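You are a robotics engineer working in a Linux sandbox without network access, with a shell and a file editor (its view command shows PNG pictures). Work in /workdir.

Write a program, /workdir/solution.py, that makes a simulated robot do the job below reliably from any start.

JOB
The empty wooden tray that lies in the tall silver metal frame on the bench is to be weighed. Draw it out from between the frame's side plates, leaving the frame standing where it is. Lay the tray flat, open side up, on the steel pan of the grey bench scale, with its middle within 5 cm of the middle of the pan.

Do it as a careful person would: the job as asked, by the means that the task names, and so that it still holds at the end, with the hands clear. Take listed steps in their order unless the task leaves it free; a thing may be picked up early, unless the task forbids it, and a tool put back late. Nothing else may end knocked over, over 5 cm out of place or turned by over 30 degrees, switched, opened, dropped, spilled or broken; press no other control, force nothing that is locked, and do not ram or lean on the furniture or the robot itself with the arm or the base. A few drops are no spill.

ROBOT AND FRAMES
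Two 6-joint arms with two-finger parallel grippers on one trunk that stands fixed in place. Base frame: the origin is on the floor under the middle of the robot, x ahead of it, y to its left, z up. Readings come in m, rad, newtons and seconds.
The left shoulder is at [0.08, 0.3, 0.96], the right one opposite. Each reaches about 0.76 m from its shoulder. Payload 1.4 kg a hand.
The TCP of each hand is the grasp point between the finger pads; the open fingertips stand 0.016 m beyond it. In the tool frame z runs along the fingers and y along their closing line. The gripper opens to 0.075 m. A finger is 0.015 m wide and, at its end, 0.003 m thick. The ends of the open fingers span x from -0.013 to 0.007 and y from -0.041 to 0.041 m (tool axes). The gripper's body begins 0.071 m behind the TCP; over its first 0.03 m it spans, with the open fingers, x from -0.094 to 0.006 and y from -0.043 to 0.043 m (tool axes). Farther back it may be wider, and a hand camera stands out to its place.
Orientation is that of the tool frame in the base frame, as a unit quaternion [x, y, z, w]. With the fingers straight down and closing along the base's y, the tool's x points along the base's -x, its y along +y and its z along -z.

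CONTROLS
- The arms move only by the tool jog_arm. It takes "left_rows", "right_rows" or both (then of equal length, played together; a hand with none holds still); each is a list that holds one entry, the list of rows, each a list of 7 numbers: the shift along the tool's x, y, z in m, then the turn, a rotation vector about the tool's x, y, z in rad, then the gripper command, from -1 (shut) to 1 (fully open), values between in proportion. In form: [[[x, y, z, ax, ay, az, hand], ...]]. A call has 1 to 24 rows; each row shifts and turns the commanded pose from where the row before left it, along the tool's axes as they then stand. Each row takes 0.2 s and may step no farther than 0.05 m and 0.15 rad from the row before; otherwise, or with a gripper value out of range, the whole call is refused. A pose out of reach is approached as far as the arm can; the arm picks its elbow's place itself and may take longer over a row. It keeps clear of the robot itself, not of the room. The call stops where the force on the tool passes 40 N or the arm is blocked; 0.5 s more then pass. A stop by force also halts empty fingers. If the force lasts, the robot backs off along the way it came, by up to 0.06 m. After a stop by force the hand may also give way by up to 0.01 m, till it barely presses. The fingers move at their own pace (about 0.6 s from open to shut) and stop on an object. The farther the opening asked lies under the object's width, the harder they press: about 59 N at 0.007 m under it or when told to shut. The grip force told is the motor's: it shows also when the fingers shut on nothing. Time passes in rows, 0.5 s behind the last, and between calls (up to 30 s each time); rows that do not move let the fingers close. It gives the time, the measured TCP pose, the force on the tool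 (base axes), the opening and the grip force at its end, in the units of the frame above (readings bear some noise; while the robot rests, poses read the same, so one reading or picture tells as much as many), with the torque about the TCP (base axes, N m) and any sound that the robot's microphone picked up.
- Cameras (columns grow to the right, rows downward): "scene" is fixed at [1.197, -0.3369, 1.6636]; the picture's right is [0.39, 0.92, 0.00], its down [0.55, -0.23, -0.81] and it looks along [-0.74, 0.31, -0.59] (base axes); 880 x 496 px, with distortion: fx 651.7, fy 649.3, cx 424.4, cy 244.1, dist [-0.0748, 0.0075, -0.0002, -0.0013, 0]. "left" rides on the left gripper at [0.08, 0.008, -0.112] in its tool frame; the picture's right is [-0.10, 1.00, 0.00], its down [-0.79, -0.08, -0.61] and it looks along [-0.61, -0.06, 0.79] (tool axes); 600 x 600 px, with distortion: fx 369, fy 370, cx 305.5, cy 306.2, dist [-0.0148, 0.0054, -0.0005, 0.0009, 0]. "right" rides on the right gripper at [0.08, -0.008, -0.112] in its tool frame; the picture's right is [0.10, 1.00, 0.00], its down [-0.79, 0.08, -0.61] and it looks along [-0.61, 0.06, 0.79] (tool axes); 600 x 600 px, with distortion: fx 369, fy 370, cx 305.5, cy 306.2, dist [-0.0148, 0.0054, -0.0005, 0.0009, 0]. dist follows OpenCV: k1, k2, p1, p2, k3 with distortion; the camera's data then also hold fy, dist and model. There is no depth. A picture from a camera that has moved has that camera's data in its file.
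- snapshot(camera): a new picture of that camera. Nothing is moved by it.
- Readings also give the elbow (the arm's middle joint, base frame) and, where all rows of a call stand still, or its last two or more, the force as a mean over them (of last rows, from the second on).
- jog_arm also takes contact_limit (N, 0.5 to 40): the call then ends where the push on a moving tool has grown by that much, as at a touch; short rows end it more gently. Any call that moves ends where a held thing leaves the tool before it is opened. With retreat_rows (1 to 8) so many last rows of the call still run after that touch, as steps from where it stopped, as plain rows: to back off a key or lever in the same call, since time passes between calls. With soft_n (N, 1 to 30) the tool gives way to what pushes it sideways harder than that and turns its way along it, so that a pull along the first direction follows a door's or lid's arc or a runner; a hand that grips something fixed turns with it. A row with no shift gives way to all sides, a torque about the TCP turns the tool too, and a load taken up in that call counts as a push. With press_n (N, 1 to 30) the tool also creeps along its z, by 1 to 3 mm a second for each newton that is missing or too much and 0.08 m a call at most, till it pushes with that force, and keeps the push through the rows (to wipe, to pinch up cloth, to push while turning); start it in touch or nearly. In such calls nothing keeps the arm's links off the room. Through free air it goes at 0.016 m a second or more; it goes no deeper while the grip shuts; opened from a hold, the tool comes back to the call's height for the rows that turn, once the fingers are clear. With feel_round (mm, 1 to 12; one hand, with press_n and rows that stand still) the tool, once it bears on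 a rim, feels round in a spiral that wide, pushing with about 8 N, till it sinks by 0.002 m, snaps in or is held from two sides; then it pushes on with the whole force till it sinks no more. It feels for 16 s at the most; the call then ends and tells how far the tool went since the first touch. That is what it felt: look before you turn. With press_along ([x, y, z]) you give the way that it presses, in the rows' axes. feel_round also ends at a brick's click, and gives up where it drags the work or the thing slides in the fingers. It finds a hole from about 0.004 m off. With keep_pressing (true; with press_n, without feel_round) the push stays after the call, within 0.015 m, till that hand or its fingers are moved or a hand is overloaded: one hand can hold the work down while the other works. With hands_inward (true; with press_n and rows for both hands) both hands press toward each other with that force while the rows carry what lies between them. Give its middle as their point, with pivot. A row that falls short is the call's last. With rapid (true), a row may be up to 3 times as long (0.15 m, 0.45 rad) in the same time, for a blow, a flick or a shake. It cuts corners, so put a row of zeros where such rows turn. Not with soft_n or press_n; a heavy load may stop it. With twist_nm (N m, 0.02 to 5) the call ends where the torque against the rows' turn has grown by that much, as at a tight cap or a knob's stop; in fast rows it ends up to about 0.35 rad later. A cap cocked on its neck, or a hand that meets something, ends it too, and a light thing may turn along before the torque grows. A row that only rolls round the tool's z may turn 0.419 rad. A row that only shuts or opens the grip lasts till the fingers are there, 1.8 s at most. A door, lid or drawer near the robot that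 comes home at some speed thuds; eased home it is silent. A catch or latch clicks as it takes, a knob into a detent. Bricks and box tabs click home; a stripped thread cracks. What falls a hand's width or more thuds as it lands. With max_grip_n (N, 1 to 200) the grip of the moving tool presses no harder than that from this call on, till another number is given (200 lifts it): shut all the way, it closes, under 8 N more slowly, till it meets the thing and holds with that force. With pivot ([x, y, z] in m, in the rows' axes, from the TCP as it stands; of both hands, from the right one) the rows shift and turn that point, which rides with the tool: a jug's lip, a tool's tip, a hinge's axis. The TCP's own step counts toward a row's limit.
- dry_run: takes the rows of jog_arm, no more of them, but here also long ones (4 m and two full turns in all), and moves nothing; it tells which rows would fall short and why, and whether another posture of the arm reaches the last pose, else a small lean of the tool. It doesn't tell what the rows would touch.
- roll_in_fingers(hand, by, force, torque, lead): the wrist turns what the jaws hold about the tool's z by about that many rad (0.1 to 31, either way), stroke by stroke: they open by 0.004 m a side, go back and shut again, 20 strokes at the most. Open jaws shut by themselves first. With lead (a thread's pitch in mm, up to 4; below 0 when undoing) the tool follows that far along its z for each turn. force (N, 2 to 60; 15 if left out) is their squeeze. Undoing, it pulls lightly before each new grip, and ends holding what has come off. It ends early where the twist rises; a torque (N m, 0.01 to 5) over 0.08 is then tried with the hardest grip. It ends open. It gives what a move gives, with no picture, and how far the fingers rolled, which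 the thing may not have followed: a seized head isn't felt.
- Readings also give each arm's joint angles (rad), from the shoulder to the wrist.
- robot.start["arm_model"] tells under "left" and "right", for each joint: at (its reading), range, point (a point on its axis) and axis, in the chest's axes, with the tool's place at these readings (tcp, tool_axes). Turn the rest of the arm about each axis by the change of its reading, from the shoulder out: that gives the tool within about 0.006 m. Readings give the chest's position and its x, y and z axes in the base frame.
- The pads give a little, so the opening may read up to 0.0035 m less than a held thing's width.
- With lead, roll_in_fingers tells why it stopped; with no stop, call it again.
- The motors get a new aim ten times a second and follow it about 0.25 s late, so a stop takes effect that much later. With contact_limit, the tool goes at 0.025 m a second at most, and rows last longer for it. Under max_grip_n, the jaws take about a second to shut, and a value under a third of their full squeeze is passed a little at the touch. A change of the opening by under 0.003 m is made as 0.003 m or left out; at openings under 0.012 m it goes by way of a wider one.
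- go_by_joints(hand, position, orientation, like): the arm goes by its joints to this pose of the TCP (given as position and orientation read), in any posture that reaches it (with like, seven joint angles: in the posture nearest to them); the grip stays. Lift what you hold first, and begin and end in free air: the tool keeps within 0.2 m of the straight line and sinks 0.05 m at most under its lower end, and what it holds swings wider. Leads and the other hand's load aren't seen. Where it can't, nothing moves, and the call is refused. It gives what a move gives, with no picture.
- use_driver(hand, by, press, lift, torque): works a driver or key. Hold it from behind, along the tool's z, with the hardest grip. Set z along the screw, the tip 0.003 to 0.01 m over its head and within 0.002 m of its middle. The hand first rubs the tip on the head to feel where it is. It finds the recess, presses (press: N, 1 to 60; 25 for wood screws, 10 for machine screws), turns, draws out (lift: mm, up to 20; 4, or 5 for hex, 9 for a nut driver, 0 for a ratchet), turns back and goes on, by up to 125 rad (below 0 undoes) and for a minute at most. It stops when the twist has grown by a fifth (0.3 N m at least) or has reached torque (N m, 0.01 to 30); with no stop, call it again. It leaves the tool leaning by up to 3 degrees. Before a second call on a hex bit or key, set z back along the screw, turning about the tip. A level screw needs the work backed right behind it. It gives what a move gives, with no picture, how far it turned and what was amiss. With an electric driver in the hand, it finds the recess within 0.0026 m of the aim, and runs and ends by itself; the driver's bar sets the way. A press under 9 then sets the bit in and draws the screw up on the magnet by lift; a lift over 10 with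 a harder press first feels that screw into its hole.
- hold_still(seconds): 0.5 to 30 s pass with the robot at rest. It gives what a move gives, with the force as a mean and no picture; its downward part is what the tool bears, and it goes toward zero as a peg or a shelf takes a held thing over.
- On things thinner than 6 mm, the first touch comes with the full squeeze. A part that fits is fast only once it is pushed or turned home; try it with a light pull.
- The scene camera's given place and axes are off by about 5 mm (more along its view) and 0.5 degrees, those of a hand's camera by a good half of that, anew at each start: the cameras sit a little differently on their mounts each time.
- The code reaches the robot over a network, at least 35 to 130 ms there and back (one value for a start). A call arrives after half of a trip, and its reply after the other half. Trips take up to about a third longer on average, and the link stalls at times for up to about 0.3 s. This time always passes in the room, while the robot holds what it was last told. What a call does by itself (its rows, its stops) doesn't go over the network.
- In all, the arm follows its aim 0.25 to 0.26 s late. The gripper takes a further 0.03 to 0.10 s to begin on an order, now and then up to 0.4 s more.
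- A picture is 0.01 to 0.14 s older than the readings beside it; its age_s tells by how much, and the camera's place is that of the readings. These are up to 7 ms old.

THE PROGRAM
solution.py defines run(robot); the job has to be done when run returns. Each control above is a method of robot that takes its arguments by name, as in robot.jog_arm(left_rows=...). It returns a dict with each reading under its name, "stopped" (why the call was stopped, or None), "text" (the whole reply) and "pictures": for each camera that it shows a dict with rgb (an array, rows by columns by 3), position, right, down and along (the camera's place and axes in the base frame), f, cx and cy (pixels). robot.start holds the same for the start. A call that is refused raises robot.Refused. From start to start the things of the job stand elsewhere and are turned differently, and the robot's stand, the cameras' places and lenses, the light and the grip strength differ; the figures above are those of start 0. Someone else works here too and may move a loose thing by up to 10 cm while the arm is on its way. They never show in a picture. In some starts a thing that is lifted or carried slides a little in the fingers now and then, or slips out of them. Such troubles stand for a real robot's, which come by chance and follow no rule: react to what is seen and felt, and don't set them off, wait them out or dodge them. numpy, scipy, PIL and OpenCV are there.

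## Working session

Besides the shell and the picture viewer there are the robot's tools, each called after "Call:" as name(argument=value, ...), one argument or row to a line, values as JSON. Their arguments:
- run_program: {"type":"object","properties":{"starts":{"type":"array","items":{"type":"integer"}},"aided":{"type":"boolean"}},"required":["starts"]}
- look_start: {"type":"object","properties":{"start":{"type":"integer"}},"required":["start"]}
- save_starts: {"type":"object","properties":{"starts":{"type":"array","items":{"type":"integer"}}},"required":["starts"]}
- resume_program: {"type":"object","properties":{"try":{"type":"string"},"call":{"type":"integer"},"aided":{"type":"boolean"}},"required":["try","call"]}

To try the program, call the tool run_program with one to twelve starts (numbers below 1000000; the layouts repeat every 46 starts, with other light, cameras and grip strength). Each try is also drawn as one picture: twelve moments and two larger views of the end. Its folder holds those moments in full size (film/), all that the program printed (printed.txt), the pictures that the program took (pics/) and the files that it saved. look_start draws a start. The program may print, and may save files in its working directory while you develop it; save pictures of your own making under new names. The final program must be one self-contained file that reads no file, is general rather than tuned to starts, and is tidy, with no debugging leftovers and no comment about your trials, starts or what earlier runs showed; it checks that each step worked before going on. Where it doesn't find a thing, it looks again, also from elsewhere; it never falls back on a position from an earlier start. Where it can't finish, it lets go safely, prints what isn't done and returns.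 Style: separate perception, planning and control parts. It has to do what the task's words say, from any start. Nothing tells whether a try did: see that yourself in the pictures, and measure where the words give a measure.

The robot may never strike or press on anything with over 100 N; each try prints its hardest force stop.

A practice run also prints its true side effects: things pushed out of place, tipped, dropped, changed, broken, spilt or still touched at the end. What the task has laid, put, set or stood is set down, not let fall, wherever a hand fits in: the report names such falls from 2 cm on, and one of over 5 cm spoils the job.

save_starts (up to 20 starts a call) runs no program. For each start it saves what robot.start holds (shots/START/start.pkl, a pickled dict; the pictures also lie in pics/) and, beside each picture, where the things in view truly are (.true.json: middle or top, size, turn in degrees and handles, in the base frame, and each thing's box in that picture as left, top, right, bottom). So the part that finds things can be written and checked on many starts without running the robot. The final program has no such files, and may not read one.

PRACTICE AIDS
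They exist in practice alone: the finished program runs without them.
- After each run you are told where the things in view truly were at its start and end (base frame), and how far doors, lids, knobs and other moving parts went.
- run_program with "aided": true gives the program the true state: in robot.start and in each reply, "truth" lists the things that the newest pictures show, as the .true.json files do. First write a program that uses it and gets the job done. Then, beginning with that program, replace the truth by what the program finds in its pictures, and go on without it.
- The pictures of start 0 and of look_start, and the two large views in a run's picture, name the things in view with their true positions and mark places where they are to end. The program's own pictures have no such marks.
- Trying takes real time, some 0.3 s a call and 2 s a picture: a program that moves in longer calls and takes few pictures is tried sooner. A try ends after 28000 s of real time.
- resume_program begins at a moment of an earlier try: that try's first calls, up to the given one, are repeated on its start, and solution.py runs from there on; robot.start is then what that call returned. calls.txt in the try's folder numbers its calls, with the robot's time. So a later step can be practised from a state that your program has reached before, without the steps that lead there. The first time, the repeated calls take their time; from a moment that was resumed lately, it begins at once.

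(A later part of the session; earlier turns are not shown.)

```bash
cd /workdir && sed -n 1,420p solution.py
```

```text
"""Draw the empty tray out of the metal frame and lay it on the pan of the bench scale.

Parts: geometry (poses and the shapes of the things), perception (model edges fitted to the
pictures), planning (arm kinematics, clearances, choice of grasp), control (one class for each
hand) and the job, which puts them together and checks each step.
"""
import collections
import itertools

import cv2
import numpy as np
from scipy.spatial import ConvexHull
from scipy.spatial.transform import Rotation

# ======================================================================================
# Geometry
# ======================================================================================

BENCH_TOP = 0.88
TRAY_HALF = np.array([0.125, 0.073, 0.0135])
TRAY_WALL = 0.005
LEDGE_HEIGHT = 0.004           # the frame's ledges hold the tray this far over the bench
FRAME_HALF = np.array([0.066, 0.082])
FRAME_HEIGHT = 0.33
PAN_HALF = np.array([0.143, 0.123])
PAN_HEIGHT = 0.105
FINGERS_DOWN = np.diag([-1.0, 1.0, -1.0])


def turn(vector):
    """Rotation matrix of a rotation vector."""
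    return cv2.Rodrigues(np.asarray(vector, float))[0]


def turn_vector(matrix):
    return Rotation.from_matrix(matrix).as_rotvec()


def pose(position=(0, 0, 0), rotation=None):
    matrix = np.eye(4)
    matrix[:3, 3] = position
    if rotation is not None:
        matrix[:3, :3] = rotation
    return matrix


def flat_pose(x, y, z, yaw):
    return pose((x, y, z), turn((0, 0, yaw)))


def inverse(matrix):
    return pose(-matrix[:3, :3].T @ matrix[:3, 3], matrix[:3, :3].T)


def apply(matrix, points):
    return np.asarray(points, float) @ matrix[:3, :3].T + matrix[:3, 3]


def shifted(matrix, shift):
    return pose(matrix[:3, 3] + shift, matrix[:3, :3])


def yaw_of(matrix):
    return float(np.arctan2(matrix[1, 0], matrix[0, 0]))


def levelled(place, height):
    return flat_pose(place[0, 3], place[1, 3], height, yaw_of(place))


def gap_between(first, second):
    """Distance and angle between two poses."""
    return (float(np.linalg.norm(second[:3, 3] - first[:3, 3])),
            float(np.linalg.norm(turn_vector(second[:3, :3] @ first[:3, :3].T))))


def blend(first, second, part):
    """The pose that lies this part of the straight way from one pose to another."""
    swing = turn_vector(second[:3, :3] @ first[:3, :3].T)
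    return pose(first[:3, 3] + part * (second[:3, 3] - first[:3, 3]), turn(part * swing) @ first[:3, :3])


class Bias:
    """What the readings of a tool's pose are off by: nothing, until it has been seen."""

    def __init__(self):
        self.forget()

    def forget(self):
        self.offset, self.twist, self.known = np.zeros(3), np.eye(3), False

    def learn(self, read, seen):
        self.offset, self.twist, self.known = seen[:3, 3] - read[:3, 3], seen[:3, :3] @ read[:3, :3].T, True

    def true_pose(self, read):
        return pose(read[:3, 3] + self.offset, self.twist @ read[:3, :3])

    def read_poses(self, tools):
        reads = np.array(tools)
        reads[:, :3, :3], reads[:, :3, 3] = self.twist.T @ reads[:, :3, :3], reads[:, :3, 3] - self.offset
        return reads


class Solid:
    """A convex body, known by its faces and its edges."""

    def __init__(self, corners):
        self.corners = np.asarray(corners, float)
        self.planes = np.unique(ConvexHull(self.corners).equations.round(7), axis=0)
        self.edges = list(self._edges())

    def _edges(self):
        """Each edge as its two ends and the normals of the two faces that meet in it."""
        on_face = np.abs(self.corners @ self.planes[:, :3].T + self.planes[:, 3]) < 1e-5
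        for i, j in itertools.combinations(range(len(self.corners)), 2):
            faces = np.flatnonzero(on_face[i] & on_face[j])
            if len(faces) == 2:
                yield self.corners[i], self.corners[j], self.planes[faces[0], :3], self.planes[faces[1], :3]

    def distance(self, points):
        """How far points lie outside (a lower bound near the edges); below 0 inside."""
        return (points @ self.planes[:, :3].T + self.planes[:, 3]).max(axis=-1)

    def hides(self, eye, points, grown):
        """Which points lie behind this body, grown by a margin, as seen from the eye."""
        at_eye = self.planes[:, :3] @ eye + self.planes[:, 3] - grown
        rate = (points - eye) @ self.planes[:, :3].T
        crossing = -at_eye / np.where(np.abs(rate) < 1e-12, 1e-12, rate)
        enters = np.where(rate <= -1e-12, crossing, 0.0).max(axis=1)
        leaves = np.where(rate > -1e-12, crossing, 1.0).min(axis=1)
        return np.maximum(enters, 0.0) < np.minimum(leaves, 1.0)


def box(xs, ys, zs):
    return Solid(list(itertools.product(xs, ys, zs)))


def column(middle, radius, zs):
    return Solid([(middle[0] + radius * np.cos(angle), middle[1] + radius * np.sin(angle), z)
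                  for angle in np.arange(12) * np.pi / 6 for z in zs])


def tray_solids():
    """Walls and ribbed floor, about the tray's middle, x along its length."""
    a, b, h = TRAY_HALF
    solids = [box((-a, a), (-b, b), (-h, -0.004))]
    for s in (1, -1):
        solids.append(box((-a, a), (s * b, s * (b - TRAY_WALL)), (-h, h)))
        solids.append(box((s * a, s * (a - TRAY_WALL)), (-b, b), (-h, h)))
    return solids


def frame_solids():
    """Head, side plates and their tapered flanges, about the middle of the foot, x along the slot."""
    a, b = FRAME_HALF
    solids = [box((-0.032, 0.032), (-0.046, 0.046), (0.277, FRAME_HEIGHT))]
    for s in (1, -1):
        solids.append(box((-0.04, 0.04), (s * 0.061, s * b), (0.275, FRAME_HEIGHT)))
        solids.append(box((-a, a), (s * (b - 0.005), s * b), (0.0, 0.273)))
        for e in (1, -1):
            outline = ((b, 0.03), (b - 0.005, 0.03), (b - 0.046, 0.273), (b, 0.273))
            solids.append(Solid([(e * x, s * y, z) for x in (a - 0.004, a) for y, z in outline]))
    return solids


def scale_solids():
    """Pan, housing, display and its round post, about the middle of the pan's top, x toward the post."""
    a, b = PAN_HALF
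    profile = ((-0.231, -0.09), (-0.231, -0.066), (-0.147, -0.016), (0.15, -0.016), (0.15, -0.09))
    return [box((-a, a), (-b, b), (-0.009, 0.0)),
            Solid([(x, y, z) for x, z in profile for y in (-0.12, 0.12)]),
            box((0.156, 0.186), (-0.088, 0.088), (0.159, 0.251)),
            column((0.172, 0.0), 0.014, (-0.09, 0.159))]


def gripper_solids(opening):
    """Body and flared fingers in the tool frame."""
    solids = [box((-0.094, 0.006), (-0.043, 0.043), (-0.16, -0.071))]
    for s in (1, -1):
        sections = (((-0.008, 0.007), 0.003, 0.016), ((-0.019, 0.008), 0.006, 0.0), ((-0.052, 0.011), 0.022, -0.05))
        solids.append(Solid([(x, s * (opening / 2 + y), z) for xs, thick, z in sections
                             for x in xs for y in (0, thick)]))
        solids.append(box((-0.088, 0.011), (s * opening / 2, s * (opening / 2 + 0.023)), (-0.072, -0.052)))
    return solids


TRAY, FRAME, SCALE = tray_solids(), frame_solids(), scale_solids()
SCALE_SCREEN = box((0.153, 0.156), (-0.076, 0.076), (0.172, 0.242))
TRAY_BLOCK = box(*[(-h, h) for h in TRAY_HALF])
FRAME_BLOCK = box(*[(-h, h) for h in FRAME_HALF], (0.0, FRAME_HEIGHT))


# ======================================================================================
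# Perception
# ======================================================================================

WOOD_OUTLINE, RIM_CREASE, ANY_EDGE = 0, 1, 2
MOVED = 0.02                   # a thing that is seen this far from its place has been moved

# A fitted place, the share of its marks that lie on an edge, and how many more do so than by chance.
Found = collections.namedtuple("Found", "place share evidence")
# Where the things are: poses in the base frame, None for what has not been found.
Layout = collections.namedtuple("Layout", "frame scale tray")


def evidence_of(found):
    return found.evidence


class Picture:
    """A picture without its lens distortion, with maps of brightness and of wood colour."""

    def __init__(self, data, correction=np.eye(4)):
        self.focal = np.array([data["f"], data.get("fy", data["f"])], float)
        self.centre = np.array([data["cx"], data["cy"]], float)
        lens = np.array([[self.focal[0], 0, self.centre[0]], [0, self.focal[1], self.centre[1]], [0, 0, 1]])
        rgb = np.asarray(data["rgb"], np.float32)
        self.height, self.width = rgb.shape[:2]
        maps = cv2.initUndistortRectifyMap(lens, np.asarray(data.get("dist", np.zeros(5)), float), None, lens,
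                                           (self.width, self.height), cv2.CV_32FC1)
        rgb = cv2.GaussianBlur(cv2.remap(rgb, *maps, cv2.INTER_LINEAR, borderMode=cv2.BORDER_REPLICATE), (0, 0), 0.8)
        self.pose = correction @ pose(data["position"], Rotation.from_matrix(
            np.array([data["right"], data["down"], data["along"]], float).T).as_matrix())
        self.rgb = self._balanced(rgb)
        self.light = np.log(self.rgb.mean(axis=2) + 12.0)
        self.wood = self._wood_colour(self.rgb)

    @staticmethod
    def _balanced(rgb):
        """The picture with its grey surfaces made neutral and of middle brightness."""
        some = rgb[::4, ::4].reshape(-1, 3) + 1.0
        level = some.mean(axis=1)
        some = some[(level > np.percentile(level, 35)) & (level < 235)]
        warmth = np.log(some[:, 0] / some[:, 2])
        grey = np.median(some[warmth < np.percentile(warmth, 20) + 0.2], axis=0)
        return (rgb * (115.0 / grey)).astype(np.float32)

    @staticmethod
    def _wood_colour(rgb):
        """0 to 1: orange-brown, as against grey, yellow tape and red or orange paint."""
        red, green, blue = np.log(rgb + 4.0).transpose(2, 0, 1)
        warmth = red - blue
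        hue = (red - green) / np.maximum(warmth, 0.3)
        return (np.clip((warmth - 0.18) / 0.42, 0, 1) * np.clip((hue - 0.14) / 0.1, 0, 1)
                * np.clip((0.72 - hue) / 0.1, 0, 1)).astype(np.float32)

    def project(self, points):
        """Pixels of points given in the camera's axes."""
        return points[..., :2] / np.maximum(points[..., 2:], 0.02) * self.focal + self.centre

    def shows(self, pixels, border=4):
        return ((pixels[..., 0] > border) & (pixels[..., 0] < self.width - 1 - border)
                & (pixels[..., 1] > border) & (pixels[..., 1] < self.height - 1 - border))

    def edge_maps(self, kind, slack):
        """For 16 directions, 0 to 1: a step up that way within about `slack` pixels."""
        source, full = (self.wood, 0.1) if kind == WOOD_OUTLINE else (self.light, 0.035)
        source = cv2.GaussianBlur(source, (0, 0), 0.8)
        gx, gy = (cv2.Sobel(source, cv2.CV_32F, *order) / 8 for order in ((1, 0), (0, 1)))
        disc = cv2.getStructuringElement(cv2.MORPH_ELLIPSE, (2 * slack + 1, 2 * slack + 1))
        maps = []
        for angle in np.arange(16) * np.pi / 8:
            c, s = float(np.cos(angle)), float(np.sin(angle))
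            step = gx * c + gy * s
            step = np.abs(step) if kind == ANY_EDGE else step
            step = np.clip((step - 1.8 * np.abs(gy * c - gx * s)) / full, 0, 1)
            maps.append(cv2.GaussianBlur(cv2.dilate(step, disc), (0, 0), 0.3 + 0.6 * slack))
        maps = np.array(maps)
        return maps - 0.5 * maps.mean(axis=0)


def lookup(image, pixels):
    flat = pixels.reshape(len(pixels), -1, 2).astype(np.float32)
    return cv2.remap(image, flat[..., 0], flat[..., 1], cv2.INTER_LINEAR,
                     borderMode=cv2.BORDER_REPLICATE).reshape(pixels.shape[:-1])


class Marks:
    """Points on a thing's edges: place, edge direction, the way to the bright or wooden side, kind."""

    def __init__(self, lines, spacing):
        rows = [np.r_[a + t * (b - a), (b - a) / np.linalg.norm(b - a), inward, kind]
                for a, b, inward, kind in lines
                for n in [max(2, int(round(np.linalg.norm(b - a) / spacing)))]
                for t in (np.arange(n) + 0.5) / n]
        self.table = np.array(rows).reshape(-1, 10)

    points = property(lambda self: self.table[:, :3])
    kinds = property(lambda self: self.table[:, 9].astype(int))

    def keep(self, chosen):
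        self.table = self.table[chosen]
        return self

    def in_picture(self, picture, seen_as):
        """Pixels and unit normals (to the bright or wooden side) for a pose in the camera's axes."""
        here, along, inward = (picture.project(apply(seen_as, self.points + 1e-3 * step))
                               for step in (0.0, self.table[:, 3:6], self.table[:, 6:9]))
        normal = (along - here)[:, ::-1] * (1, -1)
        normal /= np.linalg.norm(normal, axis=1, keepdims=True) + 1e-12
        return here, normal * np.where((normal * (inward - here)).sum(axis=1) < 0, -1, 1)[:, None]


def worth(pixels, normals, kinds):
    """What each mark counts for: metal edges that fall together in the picture share their evidence."""
    if ANY_EDGE not in kinds:
        return np.ones(len(kinds))
    apart = pixels[:, None] - pixels
    across = (apart * normals).sum(axis=2) ** 2
    along = (apart ** 2).sum(axis=2) - across
    return 2 / (np.exp(-across / 8 - along / 128) * (normals @ normals.T) ** 8).sum(axis=1).clip(1)


def hidden(solids, place, eye, points, grown):
    """Which points (base frame) the solids of a thing at this place hide from the eye."""
    back = inverse(place)
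    eye, points = apply(back, eye), apply(back, points)
    return np.any([solid.hides(eye, points, grown) for solid in solids], axis=0)


def tray_lines(eye):
    """The tray's outline and the creases beside its bright rim, for an eye given in its own axes."""
    lines, up = [], np.array([0, 0, 1.0])
    for a, b, one, two in TRAY_BLOCK.edges:
        facing = [normal @ (eye - a) > 0 for normal in (one, two)]
        if facing[0] != facing[1]:
            lines.append((a, b, -(one + two), WOOD_OUTLINE))
        elif facing[0] and max(one[2], two[2]) > 0.5:
            lines.append((a, b, up - one - two, RIM_CREASE))
    for a, b, one, two in box(*[(-h, h) for h in TRAY_HALF - (TRAY_WALL, TRAY_WALL, 0)]).edges:
        outward = one + two - up
        if max(one[2], two[2]) > 0.5 and eye[2] > a[2] and outward @ (eye - a) < -0.02:
            lines.append((a, b, outward, RIM_CREASE))
    return lines


def solid_lines(solids, eye, outline_only=False):
    """The longer edges of solids that are turned toward the eye."""
    return [(a, b, -(one + two), ANY_EDGE) for solid in solids for a, b, one, two in solid.edges
            for facing in [int(one @ (eye - a) > 0) + int(two @ (eye - a) > 0)]
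            if np.linalg.norm(b - a) > 0.025 and (facing == 1 or facing == 2 and not outline_only)]


def scale_lines(eye):
    return solid_lines(SCALE[:3], eye) + solid_lines([SCALE[3], SCALE_SCREEN], eye, outline_only=True)


class Model:
    """What a thing should look like from a given place."""

    def __init__(self, solids, lines, spacing, kind, spread):
        self.solids, self.lines, self.spacing, self.kind, self.spread = solids, lines, spacing, kind, spread

    def marks(self, place, camera, others=(), coarseness=1.0):
        """The marks in view; others are (solids, place, margin) of things that may hide them."""
        eye = camera[:3, 3]
        marks = Marks(self.lines(apply(inverse(place), eye)), self.spacing * coarseness)
        points = apply(place, marks.points)
        covered = hidden(self.solids, place, eye, points, -0.0004)
        for solids, where, margin in others:
            covered |= hidden(solids, where, eye, points, margin)
        return marks.keep(~covered)

    def main_marks(self, place, camera, others, coarseness):
        """Fewer marks, of the model's own kind only, for a search."""
        marks = self.marks(place, camera, others, coarseness)
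        return marks.keep(marks.kinds == self.kind)


LEVEL_SPREAD = (0.03, 0.03, 0.003, 0.008, 0.008, 0.15)
TRAY_MODEL = Model(TRAY, tray_lines, 0.005, WOOD_OUTLINE, LEVEL_SPREAD)
FRAME_MODEL = Model(FRAME, lambda eye: solid_lines(FRAME, eye), 0.012, ANY_EDGE, LEVEL_SPREAD)
SCALE_MODEL = Model(SCALE, scale_lines, 0.012, ANY_EDGE, (0.03, 0.03, 0.004, 0.008, 0.02, 0.15))


def edge_scores(picture, maps, marks, seen_as, trials):
    """Sum of the edge evidence at the marks for each of many poses near `seen_as` (camera axes)."""
    middles, normals = marks.in_picture(picture, seen_as)
    weights = worth(middles, normals, marks.kinds)
    direction = np.round(np.arctan2(normals[:, 1], normals[:, 0]) / (np.pi / 8)).astype(int) % 16
    trials = trials.astype(np.float32)
    points = marks.points.astype(np.float32) @ trials[:, :3, :3].transpose(0, 2, 1) + trials[:, None, :3, 3]
    pixels = picture.project(points)
    inside = picture.shows(pixels, 2)
    column, row = (np.where(inside, pixels[..., k] + 0.5, 0).astype(np.int32) for k in (0, 1))
    return (maps[direction, row, column] * inside) @ weights


def find_steps(picture, pixels, normals, kinds, reach):
    """For each mark, how far along its normal the likeliest step lies, and how clear that is (0 to 1)."""
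    offsets = np.arange(-reach - 1, reach + 1.01, 0.5)
    tangents = normals[:, ::-1] * (1, -1)
    grid = (pixels[:, None, None] + offsets[None, :, None, None] * normals[:, None, None]
            + np.array([-2.0, 0.0, 2.0])[None, None, :, None] * tangents[:, None, None])
    light, wood = (lookup(image, grid).mean(axis=2) for image in (picture.light, picture.wood))
    light, wood = ((profile[:, 4:] - profile[:, :-4]) / 2 for profile in (light, wood))
    offsets = offsets[2:-2]
    kinds = kinds[:, None]
    strength = np.where(kinds == WOOD_OUTLINE, np.maximum(wood, 0) / 0.12,
                        np.where(kinds == RIM_CREASE, np.maximum(light, 0), np.abs(light)) / 0.05)
    peak = np.zeros_like(strength, bool)
    peak[:, 1:-1] = (strength[:, 1:-1] >= strength[:, :-2]) & (strength[:, 1:-1] > strength[:, 2:])
    best = (np.minimum(strength, 1.3) * peak * np.exp(-0.5 * (offsets / (0.8 * reach)) ** 2)).argmax(axis=1)
    best = np.clip(best, 1, len(offsets) - 2)
    left, middle, right = (strength[np.arange(len(best)), best + k] for k in (-1, 0, 1))
    refine = np.clip(0.5 * (left - right) / np.minimum(left - 2 * middle + right, -1e-6), -0.5, 0.5)
    clear = np.clip((middle - 0.2) / 0.6, 0, 1) * peak[np.arange(len(best)), best]
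    return offsets[best] + 0.5 * refine, clear


def change_to(other, place, pivot):
    """The shift and the turn, in a pivot's axes, that bring a thing from one place to another."""
    step = inverse(pivot) @ other @ inverse(place) @ pivot
    return np.r_[step[:3, 3], turn_vector(step[:3, :3])]


def fit(picture, model, place, spread, others, start=None, pivot=None, reaches=(8, 5, 3, 3, 2)):
    """Move a thing till its edges lie on those of the picture.

    `place` is where it is expected, `spread` how sure that is (shifts in m and turns in rad, in
```

```bash
cd /workdir && sed -n 420,860p solution.py
```

```text
    `place` is where it is expected, `spread` how sure that is (shifts in m and turns in rad, in
    the axes of the pose `pivot`), `start` where to begin. `others` gives, for a place of the
    thing, what may hide it.
    """
    pivot = place if pivot is None else pivot
    to_camera, own = inverse(picture.pose), inverse(pivot) @ place

    def moved(change):
        return pivot @ pose(change[:3], turn(change[3:])) @ own

    change = np.zeros(6) if start is None else change_to(start, place, pivot)
    stiffness = np.diag(1.0 / np.asarray(spread, float) ** 2)
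    for reach in reaches:
        now = moved(change)
        marks = model.marks(now, picture.pose, others(now))
        pixels, normals = marks.in_picture(picture, to_camera @ now)
        inside = picture.shows(pixels) & (apply(to_camera @ now, marks.points)[:, 2] > 0.03)
        if inside.sum() < 12:
            return Found(now, 0.0, 0.0)
        marks, pixels, normals = marks.keep(inside), pixels[inside], normals[inside]
        offsets, clear = find_steps(picture, pixels, normals, marks.kinds, reach)
        goals, counts = (pixels * normals).sum(axis=1) + offsets, worth(pixels, normals, marks.kinds)

        def misses(trial):
            return (picture.project(apply(to_camera @ moved(trial), marks.points)) * normals).sum(axis=1) - goals

        slopes = np.array([(misses(change + 1e-5 * unit) - misses(change)) / 1e-5 for unit in np.eye(6)]).T
        for _ in range(5):
            miss = misses(change)
            weights = counts * clear / (1 + (miss / (0.4 * reach)) ** 2) ** 2 / 2.0 ** 2
            change = change - np.linalg.solve(slopes.T @ (slopes * weights[:, None]) + stiffness,
                                              slopes.T @ (weights * miss) + stiffness @ change)
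    pixels, normals = marks.in_picture(picture, to_camera @ moved(change))
    agreed = []
    for aside in (0, -11, -7, 7, 11):
        offsets, clear = find_steps(picture, pixels + aside * normals, normals, marks.kinds, 2)
        agreed.append(clear * (np.abs(offsets) < 1.3))
    beyond_chance = agreed[0] - np.mean(agreed[1:], axis=0)
    return Found(moved(change), float(np.average(agreed[0], weights=counts)), float(counts @ beyond_chance))


def search_flat(picture, model, height, xs, ys, yaws, others, count):
    """The best few separate places for a thing standing level, by a sweep over a grid."""
    to_camera, maps = inverse(picture.pose), picture.edge_maps(model.kind, 2)
    scores = np.zeros((len(xs), len(ys), len(yaws)))
    patches = [np.array_split(np.arange(len(axis)), max(1, int(np.ptp(axis) / 0.25))) for axis in (xs, ys)]
    for rows, columns, k in itertools.product(*patches, range(len(yaws))):
        place = flat_pose(xs[rows].mean(), ys[columns].mean(), height, yaws[k])
        marks = model.main_marks(place, picture.pose, others, 2.0)
        trials = np.tile(place, (len(rows) * len(columns), 1, 1))
        trials[:, :2, 3] = list(itertools.product(xs[rows], ys[columns]))
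        patch = edge_scores(picture, maps, marks, to_camera @ place, to_camera @ trials)
        scores[rows[0]:rows[-1] + 1, columns[0]:columns[-1] + 1, k] = patch.reshape(len(rows), len(columns))
    places = []
    for _ in range(count):
        i, j, k = np.unravel_index(scores.argmax(), scores.shape)
        places.append(flat_pose(xs[i], ys[j], height, yaws[k]))
        scores[np.ix_(np.abs(xs - xs[i]) < 0.02, np.abs(ys - ys[j]) < 0.02, np.abs(yaws - yaws[k]) < 0.2)] = -np.inf
    return places


def fit_flat(picture, model, place, others, start=None):
    return fit(picture, model, place, model.spread, lambda _: others, start, reaches=(6, 4, 3, 2))


def locate_flat(picture, model, middle, extent, others, count, merit=evidence_of):
    """The best fit of a level thing within an extent (x, y, yaw) either side of a pose."""
    x, y, height = middle[:3, 3]
    xs, ys, yaws = (centre + step * np.arange(-round(size / step), round(size / step) + 1) for centre, size, step
                    in zip((x, y, yaw_of(middle)), extent, (0.01, 0.01, np.radians(5))))
    places = search_flat(picture, model, height, xs, ys, yaws, others, count)
    best = max((fit_flat(picture, model, place, others) for place in places), key=merit)
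    scatter = np.minimum(model.spread, np.repeat((0.008, 0.04), 3))
    for change in np.random.default_rng(0).normal(size=(14, 6)) * scatter:
        start = best.place @ pose(change[:3], turn(change[3:]))
        best = max(best, fit_flat(picture, model, levelled(start, height), others, start), key=merit)
    return best


def locate_near(picture, model, place, spread, pivot, others, tries=5):
    """The best fit, free in all six ways, of a thing that is expected near a place; arguments as for `fit`."""
    random, spread = np.random.default_rng(0), np.asarray(spread, float)
    to_camera, own = inverse(picture.pose), inverse(pivot) @ place
    all_maps = {slack: picture.edge_maps(model.kind, slack) for slack in (7, 3)}

    def places(changes):
        steps = np.tile(np.eye(4), (len(changes), 1, 1))
        steps[:, :3, :3], steps[:, :3, 3] = Rotation.from_rotvec(changes[:, 3:]).as_matrix(), changes[:, :3]
        return pivot @ steps @ own

    def ranked(changes, slack, near):
        marks = model.main_marks(near, picture.pose, others(near), 1.5)
        scores = edge_scores(picture, all_maps[slack], marks, to_camera @ near, to_camera @ places(changes))
        return changes[np.argsort(0.5 * ((changes / spread) ** 2).sum(axis=1) - scores)]

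    def merit(found):
        return found.evidence * found.share - 0.5 * ((change_to(found.place, place, pivot) / spread) ** 2).sum()

    def fits_from(changes):
        return [fit(picture, model, place, spread, others, start, pivot) for start in places(np.array(changes))]

    starts = [np.zeros(6)]
    for change in ranked(random.normal(size=(6000, 6)) * spread * 1.2, 7, place)[:tries]:
        for scatter, slack in ((0.4, 7), (0.25, 3), (0.12, 3)):
            nearby = np.r_[[change], change + random.normal(size=(700, 6)) * spread * scatter]
            change = ranked(nearby, slack, places(change[None])[0])[0]
        starts.append(change)
    best = max(fits_from(starts), key=merit)
    nearby = change_to(best.place, place, pivot) + random.normal(size=(tries, 6)) * spread * 0.25
    return max(best, *fits_from(nearby), key=merit)


def wood_cover(picture, place, others, border=-0.014):
    """How much of what shows of a tray's top at this place, grown by a border, has the colour of wood."""
    xs, ys = (np.linspace(-1, 1, count) * (half + border) for half, count in zip(TRAY_HALF, (12, 7)))
    points = apply(place, list(itertools.product(xs, ys, [0.008])))
    pixels = picture.project(apply(inverse(picture.pose), points))
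    seen = picture.shows(pixels)
    for solids, where, margin in others:
        seen &= ~hidden(solids, where, picture.pose[:3, 3], points, margin)
    return float(lookup(picture.wood, pixels[seen]).mean()) if seen.sum() > 5 else np.nan


def sight_tray(picture, place, spread, pivot, fixed, attached=()):
    """The tray's pose, in any attitude, or None if it doesn't show near the expected place.

    Of the things that may hide it, the attached ones are taken to be as far off their places as it is.
    """
    def others(trial):
        return fixed + [(solids, trial @ inverse(place) @ where, margin) for solids, where, margin in attached]

    found = locate_near(picture, TRAY_MODEL, place, spread, pivot, others)
    sure = found.share > 0.55 and found.evidence > 50 or found.share > 0.75 and found.evidence > 20
    return found.place if sure else None


class Watch:
    """Keeps track of the frame, the scale and the tray in pictures that show the bench."""

    STANDING = {"frame": (FRAME_MODEL, BENCH_TOP), "scale": (SCALE_MODEL, BENCH_TOP + PAN_HEIGHT)}

    def __init__(self):
        self.places = {}

    @property
    def layout(self):
        """The places as last seen; a tray in the slot tells the frame's line better than its own edges."""
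        frame, scale = (levelled(self.places[name], height) if name in self.places else None
                        for name, (_, height) in self.STANDING.items())
        tray = self.places.get("tray")
        if frame is not None and tray is not None and abs(tray[:3, 0] @ frame[:3, 0]) > 0.95:
            along, aside, _ = apply(inverse(tray), frame[:3, 3])
            if abs(along) < 0.13 and abs(aside) < 0.025:
                frame = levelled(tray @ pose((along, 0, 0)), BENCH_TOP)
        if frame is not None and frame[0, 0] < 0:
            frame = frame @ flat_pose(0, 0, 0, np.pi)
        return Layout(frame, scale, tray)

    def survey(self, picture, others, names=Layout._fields):
        """Search the bench for the named things; gives the names of those that don't show."""
        missing = []
        for name in names:
            place = self._find(name, picture, others, widely=True)
            if place is None:
                missing.append(name)
            else:
                self.places[name] = place
        return missing

    def has_moved(self, name, picture, others):
        """Whether a thing now shows beside its known place, which is then given up for the new one."""
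        place = self._find(name, picture, others, widely=False)
        moved = place is not None and gap_between(place, self.places[name])[0] > MOVED
        if moved:
            self.places[name] = place
        return moved

    def righted(self, picture, others, missing):
        """A hand camera's picture, its pose put right by the standing thing of sure place that shows best in it."""
        evidence, correction = 30, np.eye(4)
        for name, (model, _) in self.STANDING.items():
            if name not in missing:
                hiding = others + self.in_front_of(name)
                found = locate_near(picture, model, self.places[name], np.repeat((0.008, 0.05), 3), picture.pose,
                                    lambda _: hiding, tries=12)
                if found.share > 0.42 and found.evidence > evidence:
                    evidence, correction = found.evidence, self.places[name] @ inverse(found.place)
        picture.pose = correction @ picture.pose
        return picture

    def in_front_of(self, name):
        """The other known things, as they may hide the named one."""
        shapes = {"frame": FRAME if name == "tray" else [FRAME_BLOCK], "scale": SCALE}
        return [(solids, self.places[other], 0.002) for other, solids in shapes.items()
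                if other != name and other in self.places]

    def _find(self, name, picture, others, widely):
        others = others + self.in_front_of(name)
        if name == "tray":
            return self._find_tray(picture, others)
        return self._find_standing(name, picture, others, widely)

    def _find_standing(self, name, picture, others, widely):
        """The frame or the scale: where it last stood, near there, or anywhere on the bench."""
        (model, height), fits = self.STANDING[name], []
        if name in self.places:
            last = levelled(self.places[name], height)
            same = fit_flat(picture, model, last, others)
            near = locate_flat(picture, model, last, (0.12, 0.12, 0.35), others, 4)
            found = same if same.evidence > 0.75 * near.evidence else near
            if found.share > 0.42 and found.evidence > 22:
                fits.append(found)
        for swing in (0.7, np.pi) if widely else ():
            found = locate_flat(picture, model, pose((0.62, 0.05, height)), (0.33, 0.65, swing), others, 8)
            if found.share > 0.42 and found.evidence > 35:
                fits.append(found)
            if fits:
                break
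        return max(fits, key=evidence_of).place if fits else None

    def _inside_scale(self, tray):
        """Whether a tray at this place would reach into the scale's housing, as no real one does."""
        corners = apply(shifted(tray, (0, 0, 0.03)), TRAY_BLOCK.corners)
        return "scale" in self.places and SCALE[1].distance(apply(inverse(self.places["scale"]), corners)).min() < -0.02

    def _find_tray(self, picture, others):
        """The tray lying level in the frame, on the pan, or on the bench near where it was last."""
        def merit(found):
            return found.evidence * np.nan_to_num(wood_cover(picture, found.place, others))

        searches = {"frame": (LEDGE_HEIGHT, (0.12, 0.03, 0.17)), "scale": (PAN_HEIGHT, (0.12, 0.12, np.pi / 2)),
                    "tray": (0.0, (0.15, 0.15, np.pi / 2))}
        fits = []
        for name, (support, extent) in searches.items():
            if name in self.places:
                height = BENCH_TOP + support + TRAY_HALF[2]
                found = locate_flat(picture, TRAY_MODEL, levelled(self.places[name], height), extent, others, 5, merit)
                if (found.share > 0.4 and found.evidence > 30 and wood_cover(picture, found.place, others) > 0.4
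                        and not self._inside_scale(found.place)):
                    fits.append(found._replace(place=levelled(found.place, height)))
        if not fits:
            return None
        place = max(fits, key=lambda found: found.share).place
        if "frame" in self.places:
            along, aside, _ = apply(inverse(self.places["frame"]), place[:3, 3])
            if abs(along) < FRAME_HALF[0] + TRAY_HALF[0] / 2 and abs(aside) < 0.03:
                return levelled(place, BENCH_TOP + LEDGE_HEIGHT + TRAY_HALF[2])
        return place


# ======================================================================================
# Planning
# ======================================================================================

COMFORT = 0.04                 # a clearance beyond which nothing more is gained
JOINT_RESERVE = 0.03           # rad kept free of the joints' limits while a hand's bias is not known
REACH_RESERVE = 0.03           # kept unused at the pan; a stretched arm swings and misreads its force
FRAME_MARGIN = 0.008           # extra room for the frame, which has to stay put
HALF_OUT = 0.081               # reaching this deep into the frame, the tray still lies safely on the bench
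WHOLLY_OUT = -0.018
FIRST_LIFT = 0.035
HOVER = 0.04                   # height over the pan at which carrying ends
POST_GAP = 0.008               # the tray's aim lies this far from the pan's middle, away from the post
PINCH_DEPTH = 0.019            # the fingertips reach this far under the rim
PITCHES = np.radians([25, 38, 49, 52, 55])
SHORTFALLS = (0.015, 0.04, 0.07, 0.1, 0.13, 0.16, 0.2, 0.25)
PAN_MARGIN = 0.04              # the tray's middle is never set down nearer to the pan's edge
WELL_CENTRED = 0.032           # a tray farther than this from the pan's middle is taken up again

BENCH = box((0.27, 1.5), (-1.5, 1.5), (0.6, BENCH_TOP))
STAND = box((-0.15, 0.155), (-0.43, 0.43), (0.6, 0.855))
MAST = box((-0.09, -0.026), (-0.032, 0.032), (0.85, 1.8))

# Balls (x, y, z, radius) that cover the half-open hand with its camera, and the tray.
HAND_BALLS = np.array([(x, s * y, z, radius) for x, y, z, radius in (
    (0.0, 0.018, 0.008, 0.008), (-0.014, 0.02, -0.025, 0.017), (-0.083, 0.03, -0.058, 0.01),
    (0.0, 0.03, -0.062, 0.012), (-0.079, 0.03, -0.088, 0.015), (-0.009, 0.03, -0.088, 0.015),
    (-0.044, 0.012, -0.105, 0.04), (0.04, 0.006, -0.125, 0.014), (0.084, 0.009, -0.123, 0.022)) for s in (1, -1)])
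TRAY_BALLS = np.array([(x, y, 0.0, TRAY_HALF[2]) for i, x in enumerate(np.linspace(-0.115, 0.115, 10))
                       for j, y in enumerate(np.linspace(-0.063, 0.063, 6)) if i in (0, 9) or j in (0, 5)])

# One hand's pose on the tray and, for each spot, the costs of hovering and of setting down.
Hold = collections.namedtuple("Hold", "side grip over onto")
Route = collections.namedtuple("Route", "poses cost least")


def tools_at(stances):
    """Tool poses for rows of (x, y, z, heading, forward pitch), the closing line lying level."""
    stances = np.asarray(stances, float).reshape(-1, 5)
    tools = np.tile(np.eye(4), (len(stances), 1, 1))
    tools[:, :3, :3] = Rotation.from_euler("ZY", stances[:, 3:] * (1, -1)).as_matrix() @ FINGERS_DOWN
    tools[:, :3, 3] = stances[:, :3]
    return tools


def stance_of(tool):
    heading = np.arctan2(-tool[0, 1], tool[1, 1])
    ahead = tool[0, 2] * np.cos(heading) + tool[1, 2] * np.sin(heading)
    return np.r_[tool[:3, 3], heading, np.arctan2(ahead, -tool[2, 2])]


def dot(first, second):
    return (first * second).sum(axis=-1)


def carried(places, balls):
    """Balls given in a thing's own axes, for each of its poses."""
    middles = balls[:, :3] @ places[:, :3, :3].transpose(0, 2, 1) + places[:, None, :3, 3]
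    return np.concatenate([middles, np.broadcast_to(balls[:, 3:], middles.shape[:2] + (1,))], axis=2)


def gap_to_solids(balls, solids, place=np.eye(4)):
    middles = apply(inverse(place), balls[..., :3])
    return np.min([(solid.distance(middles) - balls[..., 3]).min(axis=1) for solid in solids], axis=0)


def gap_to_balls(balls, others):
    distances = np.linalg.norm(balls[:, :, None, :3] - others[:, None, :, :3], axis=3)
    return (distances - balls[:, :, None, 3] - others[:, None, :, 3]).min(axis=(1, 2))


def gap_to_rod(balls, one_end, other_end, radius):
    one_end, span = (np.reshape(v, (-1, 1, 3)) for v in (one_end, other_end - one_end))
    offsets = balls[..., :3] - one_end
    part = np.clip(dot(offsets, span) / dot(span, span), 0, 1)
    return (np.linalg.norm(offsets - part[..., None] * span, axis=2) - balls[..., 3]).min(axis=1) - radius


class Arm:
    """Closed-form kinematics of a turret, three hinges in its upright plane and two wrist joints."""

    def __init__(self, start, side):
        model, moving = start["arm_model"][side], [0, 1, 3, 4, 5, 6]
        chest = pose(start["chest position"], np.array(start["chest axes"], float).T)
        points = apply(chest, model["point"])[moving]
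        axes = np.array(model["axis"])[moving] @ chest[:3, :3].T
        tool = chest @ pose(model["tcp"], np.array(model["tool_axes"], float).T)
        wrist = points[5] + axes[5] * dot(axes[5], points[4] - points[5])
        self.turret = np.r_[points[0, :2], points[1, 2]]
        self.lengths = np.linalg.norm(np.diff([self.turret, *points[1:4], wrist], axis=0), axis=1)
        self.wrist = apply(inverse(tool), wrist)
        self.ranges = np.array(model["range"])[moving] - np.array(model["at"])[moving, None]
        self.bias = Bias()
        self.first_angles, own_axes, _, _ = self._solve(tool[None])
        self.signs = np.sign(dot(own_axes[0], axes))
        self.rest = self._held_out(0.29, 0.11, np.radians(50), np.radians(25))
        self.lookout = self._held_out(0.24, 0.2, np.radians(-25), np.radians(35))

    def _held_out(self, ahead, up, outward, pitch):
        """The tool's pose before the turret when that is swung outward by an angle."""
        heading = np.sign(self.turret[1]) * outward
        return tools_at([*(self.turret + turn((0, 0, heading)) @ (ahead, 0, up)), heading, pitch])[0]

    def _solve(self, tools):
        """Angles and axes of the joints, (shoulder, elbow, knuckle, wrist), and the reach to spare."""
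        tools = self.bias.read_poses(tools)
        offset, upper, fore, link = self.lengths
        fingers = tools[:, :3, 2]
        wrist = tools[:, :3, :3] @ self.wrist + tools[:, :3, 3]
        azimuth = np.arctan2(wrist[:, 1] - self.turret[1], wrist[:, 0] - self.turret[0])
        ahead = np.stack([np.cos(azimuth), np.sin(azimuth), 0 * azimuth], axis=1)
        up = np.broadcast_to([0, 0, 1.0], ahead.shape)
        across = np.cross(up, ahead)

        def lean(vectors):
            return np.arctan2(dot(vectors, ahead), vectors[:, 2])

        def leaning(angles):
            return np.sin(angles)[:, None] * ahead + np.cos(angles)[:, None] * up

        shoulder = self.turret + offset * ahead
        knuckle = wrist - link * leaning(lean(fingers))
        span = np.linalg.norm(knuckle - shoulder, axis=1)
        first = lean(knuckle - shoulder) - np.arccos(np.clip(
            (upper ** 2 + span ** 2 - fore ** 2) / (2 * upper * span), -1, 1))
        elbow = shoulder + upper * leaning(first)
        second, third = lean(knuckle - elbow), lean(fingers)
        swing_axis = np.cross(leaning(third), across)
        angles = [azimuth, first, second - first, third - second, np.arcsin(np.clip(dot(fingers, across), -1, 1)),
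                  np.arctan2(dot(tools[:, :3, 1], swing_axis), -dot(tools[:, :3, 0], swing_axis))]
        return (np.stack(angles, axis=1), np.stack([up, across, across, across, swing_axis, fingers], axis=1),
                (shoulder, elbow, knuckle, wrist), upper + fore - span)

    def reach(self, tools):
        """How much farther the arm could stretch."""
        return self._solve(tools)[3]

    def posture(self, tools):
        """The joints' room (as metres), the reach to spare, the arm's four corners and its balls."""
        angles, axes, corners, reach = self._solve(tools)
        change = self.signs * ((angles - self.first_angles + np.pi) % (2 * np.pi) - np.pi)
        play = np.minimum(change - self.ranges[:, 0], self.ranges[:, 1] - change).min(axis=1)
        play -= 0.0 if self.bias.known else JOINT_RESERVE
        _, elbow, knuckle, wrist = corners
        middles = [elbow, (2 * elbow + knuckle) / 3, (elbow + 2 * knuckle) / 3, knuckle,
                   *(wrist + along * axes[:, 4] for along in (-0.035, 0.035, 0.06))]
        radii = np.broadcast_to(np.array([0.05, 0.035, 0.035, 0.045, 0.04, 0.04, 0.038])[:, None], (len(tools), 7, 1))
        return 0.2 * play, reach, corners, np.concatenate([np.stack(middles, axis=1), radii], axis=2)

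    def outline(self, tools):
        """Balls round the hand and the whole arm, with the margin that the robot keeps at its wrists."""
        _, _, (shoulder, elbow, _, _), arm = self.posture(tools)
        arm[:, 4:6, 3] += 0.011
        upper = np.c_[(shoulder + elbow) / 2, np.full(len(tools), 0.05)]
        return np.concatenate([carried(tools, HAND_BALLS), arm, upper[:, None]], axis=1)

    def solids(self, tool):
        """The links as rough solids in the base frame, to tell what they hide from a camera."""
        corners = [corner[0] for corner in self._solve(tool[None])[2]] + [apply(tool, (-0.044, 0, -0.1))]
        star = 0.05 * np.r_[np.eye(3), -np.eye(3)]
        return [Solid(np.r_[a + star, b + star]) for a, b in zip(corners, corners[1:])]


def crowding(room):
    """0 where all clearances are comfortable, 1 for each that is used up, far more beyond that."""
    return (np.maximum(1 - room / COMFORT, 0) ** 2 + 40 * np.maximum(-room / COMFORT, 0)).sum(axis=-1)


def price(room):
    """The crowding, or infinity where something would touch."""
    return np.where(room.min(axis=-1) > -0.003, crowding(room), np.inf)


def grip_choices():
    """Tool poses in the tray's frame that pinch a wall at its rim, the hand leaning along the wall."""
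    stances = []
    for quarter, side, pitch in itertools.product(range(4), (1, -1), PITCHES):
        length, width = TRAY_HALF[:2] if quarter % 2 == 0 else TRAY_HALF[1::-1]
        rear = -length + max(0.021, TRAY_WALL + 0.016 * np.tan(pitch))
        height = TRAY_HALF[2] - PINCH_DEPTH + 0.016 * np.cos(pitch) + 0.007 * np.sin(pitch)
        for along in (rear, rear / 2, 0.0):
            point = turn((0, 0, quarter * np.pi / 2)) @ (along, side * (width - TRAY_WALL / 2), height)
            stances.append([*point, quarter * np.pi / 2, pitch])
    return tools_at(stances)


def way_in(tray, grip):
    """Tool poses from which a hand looks at the tray: one that shows all of it, and one just over the grip."""
    *_, heading, pitch = stance_of(grip)
    forward, point = turn((0, 0, heading))[:, 0], grip[:3, 3]
    behind = np.abs(forward) @ TRAY_HALF + forward @ point
```

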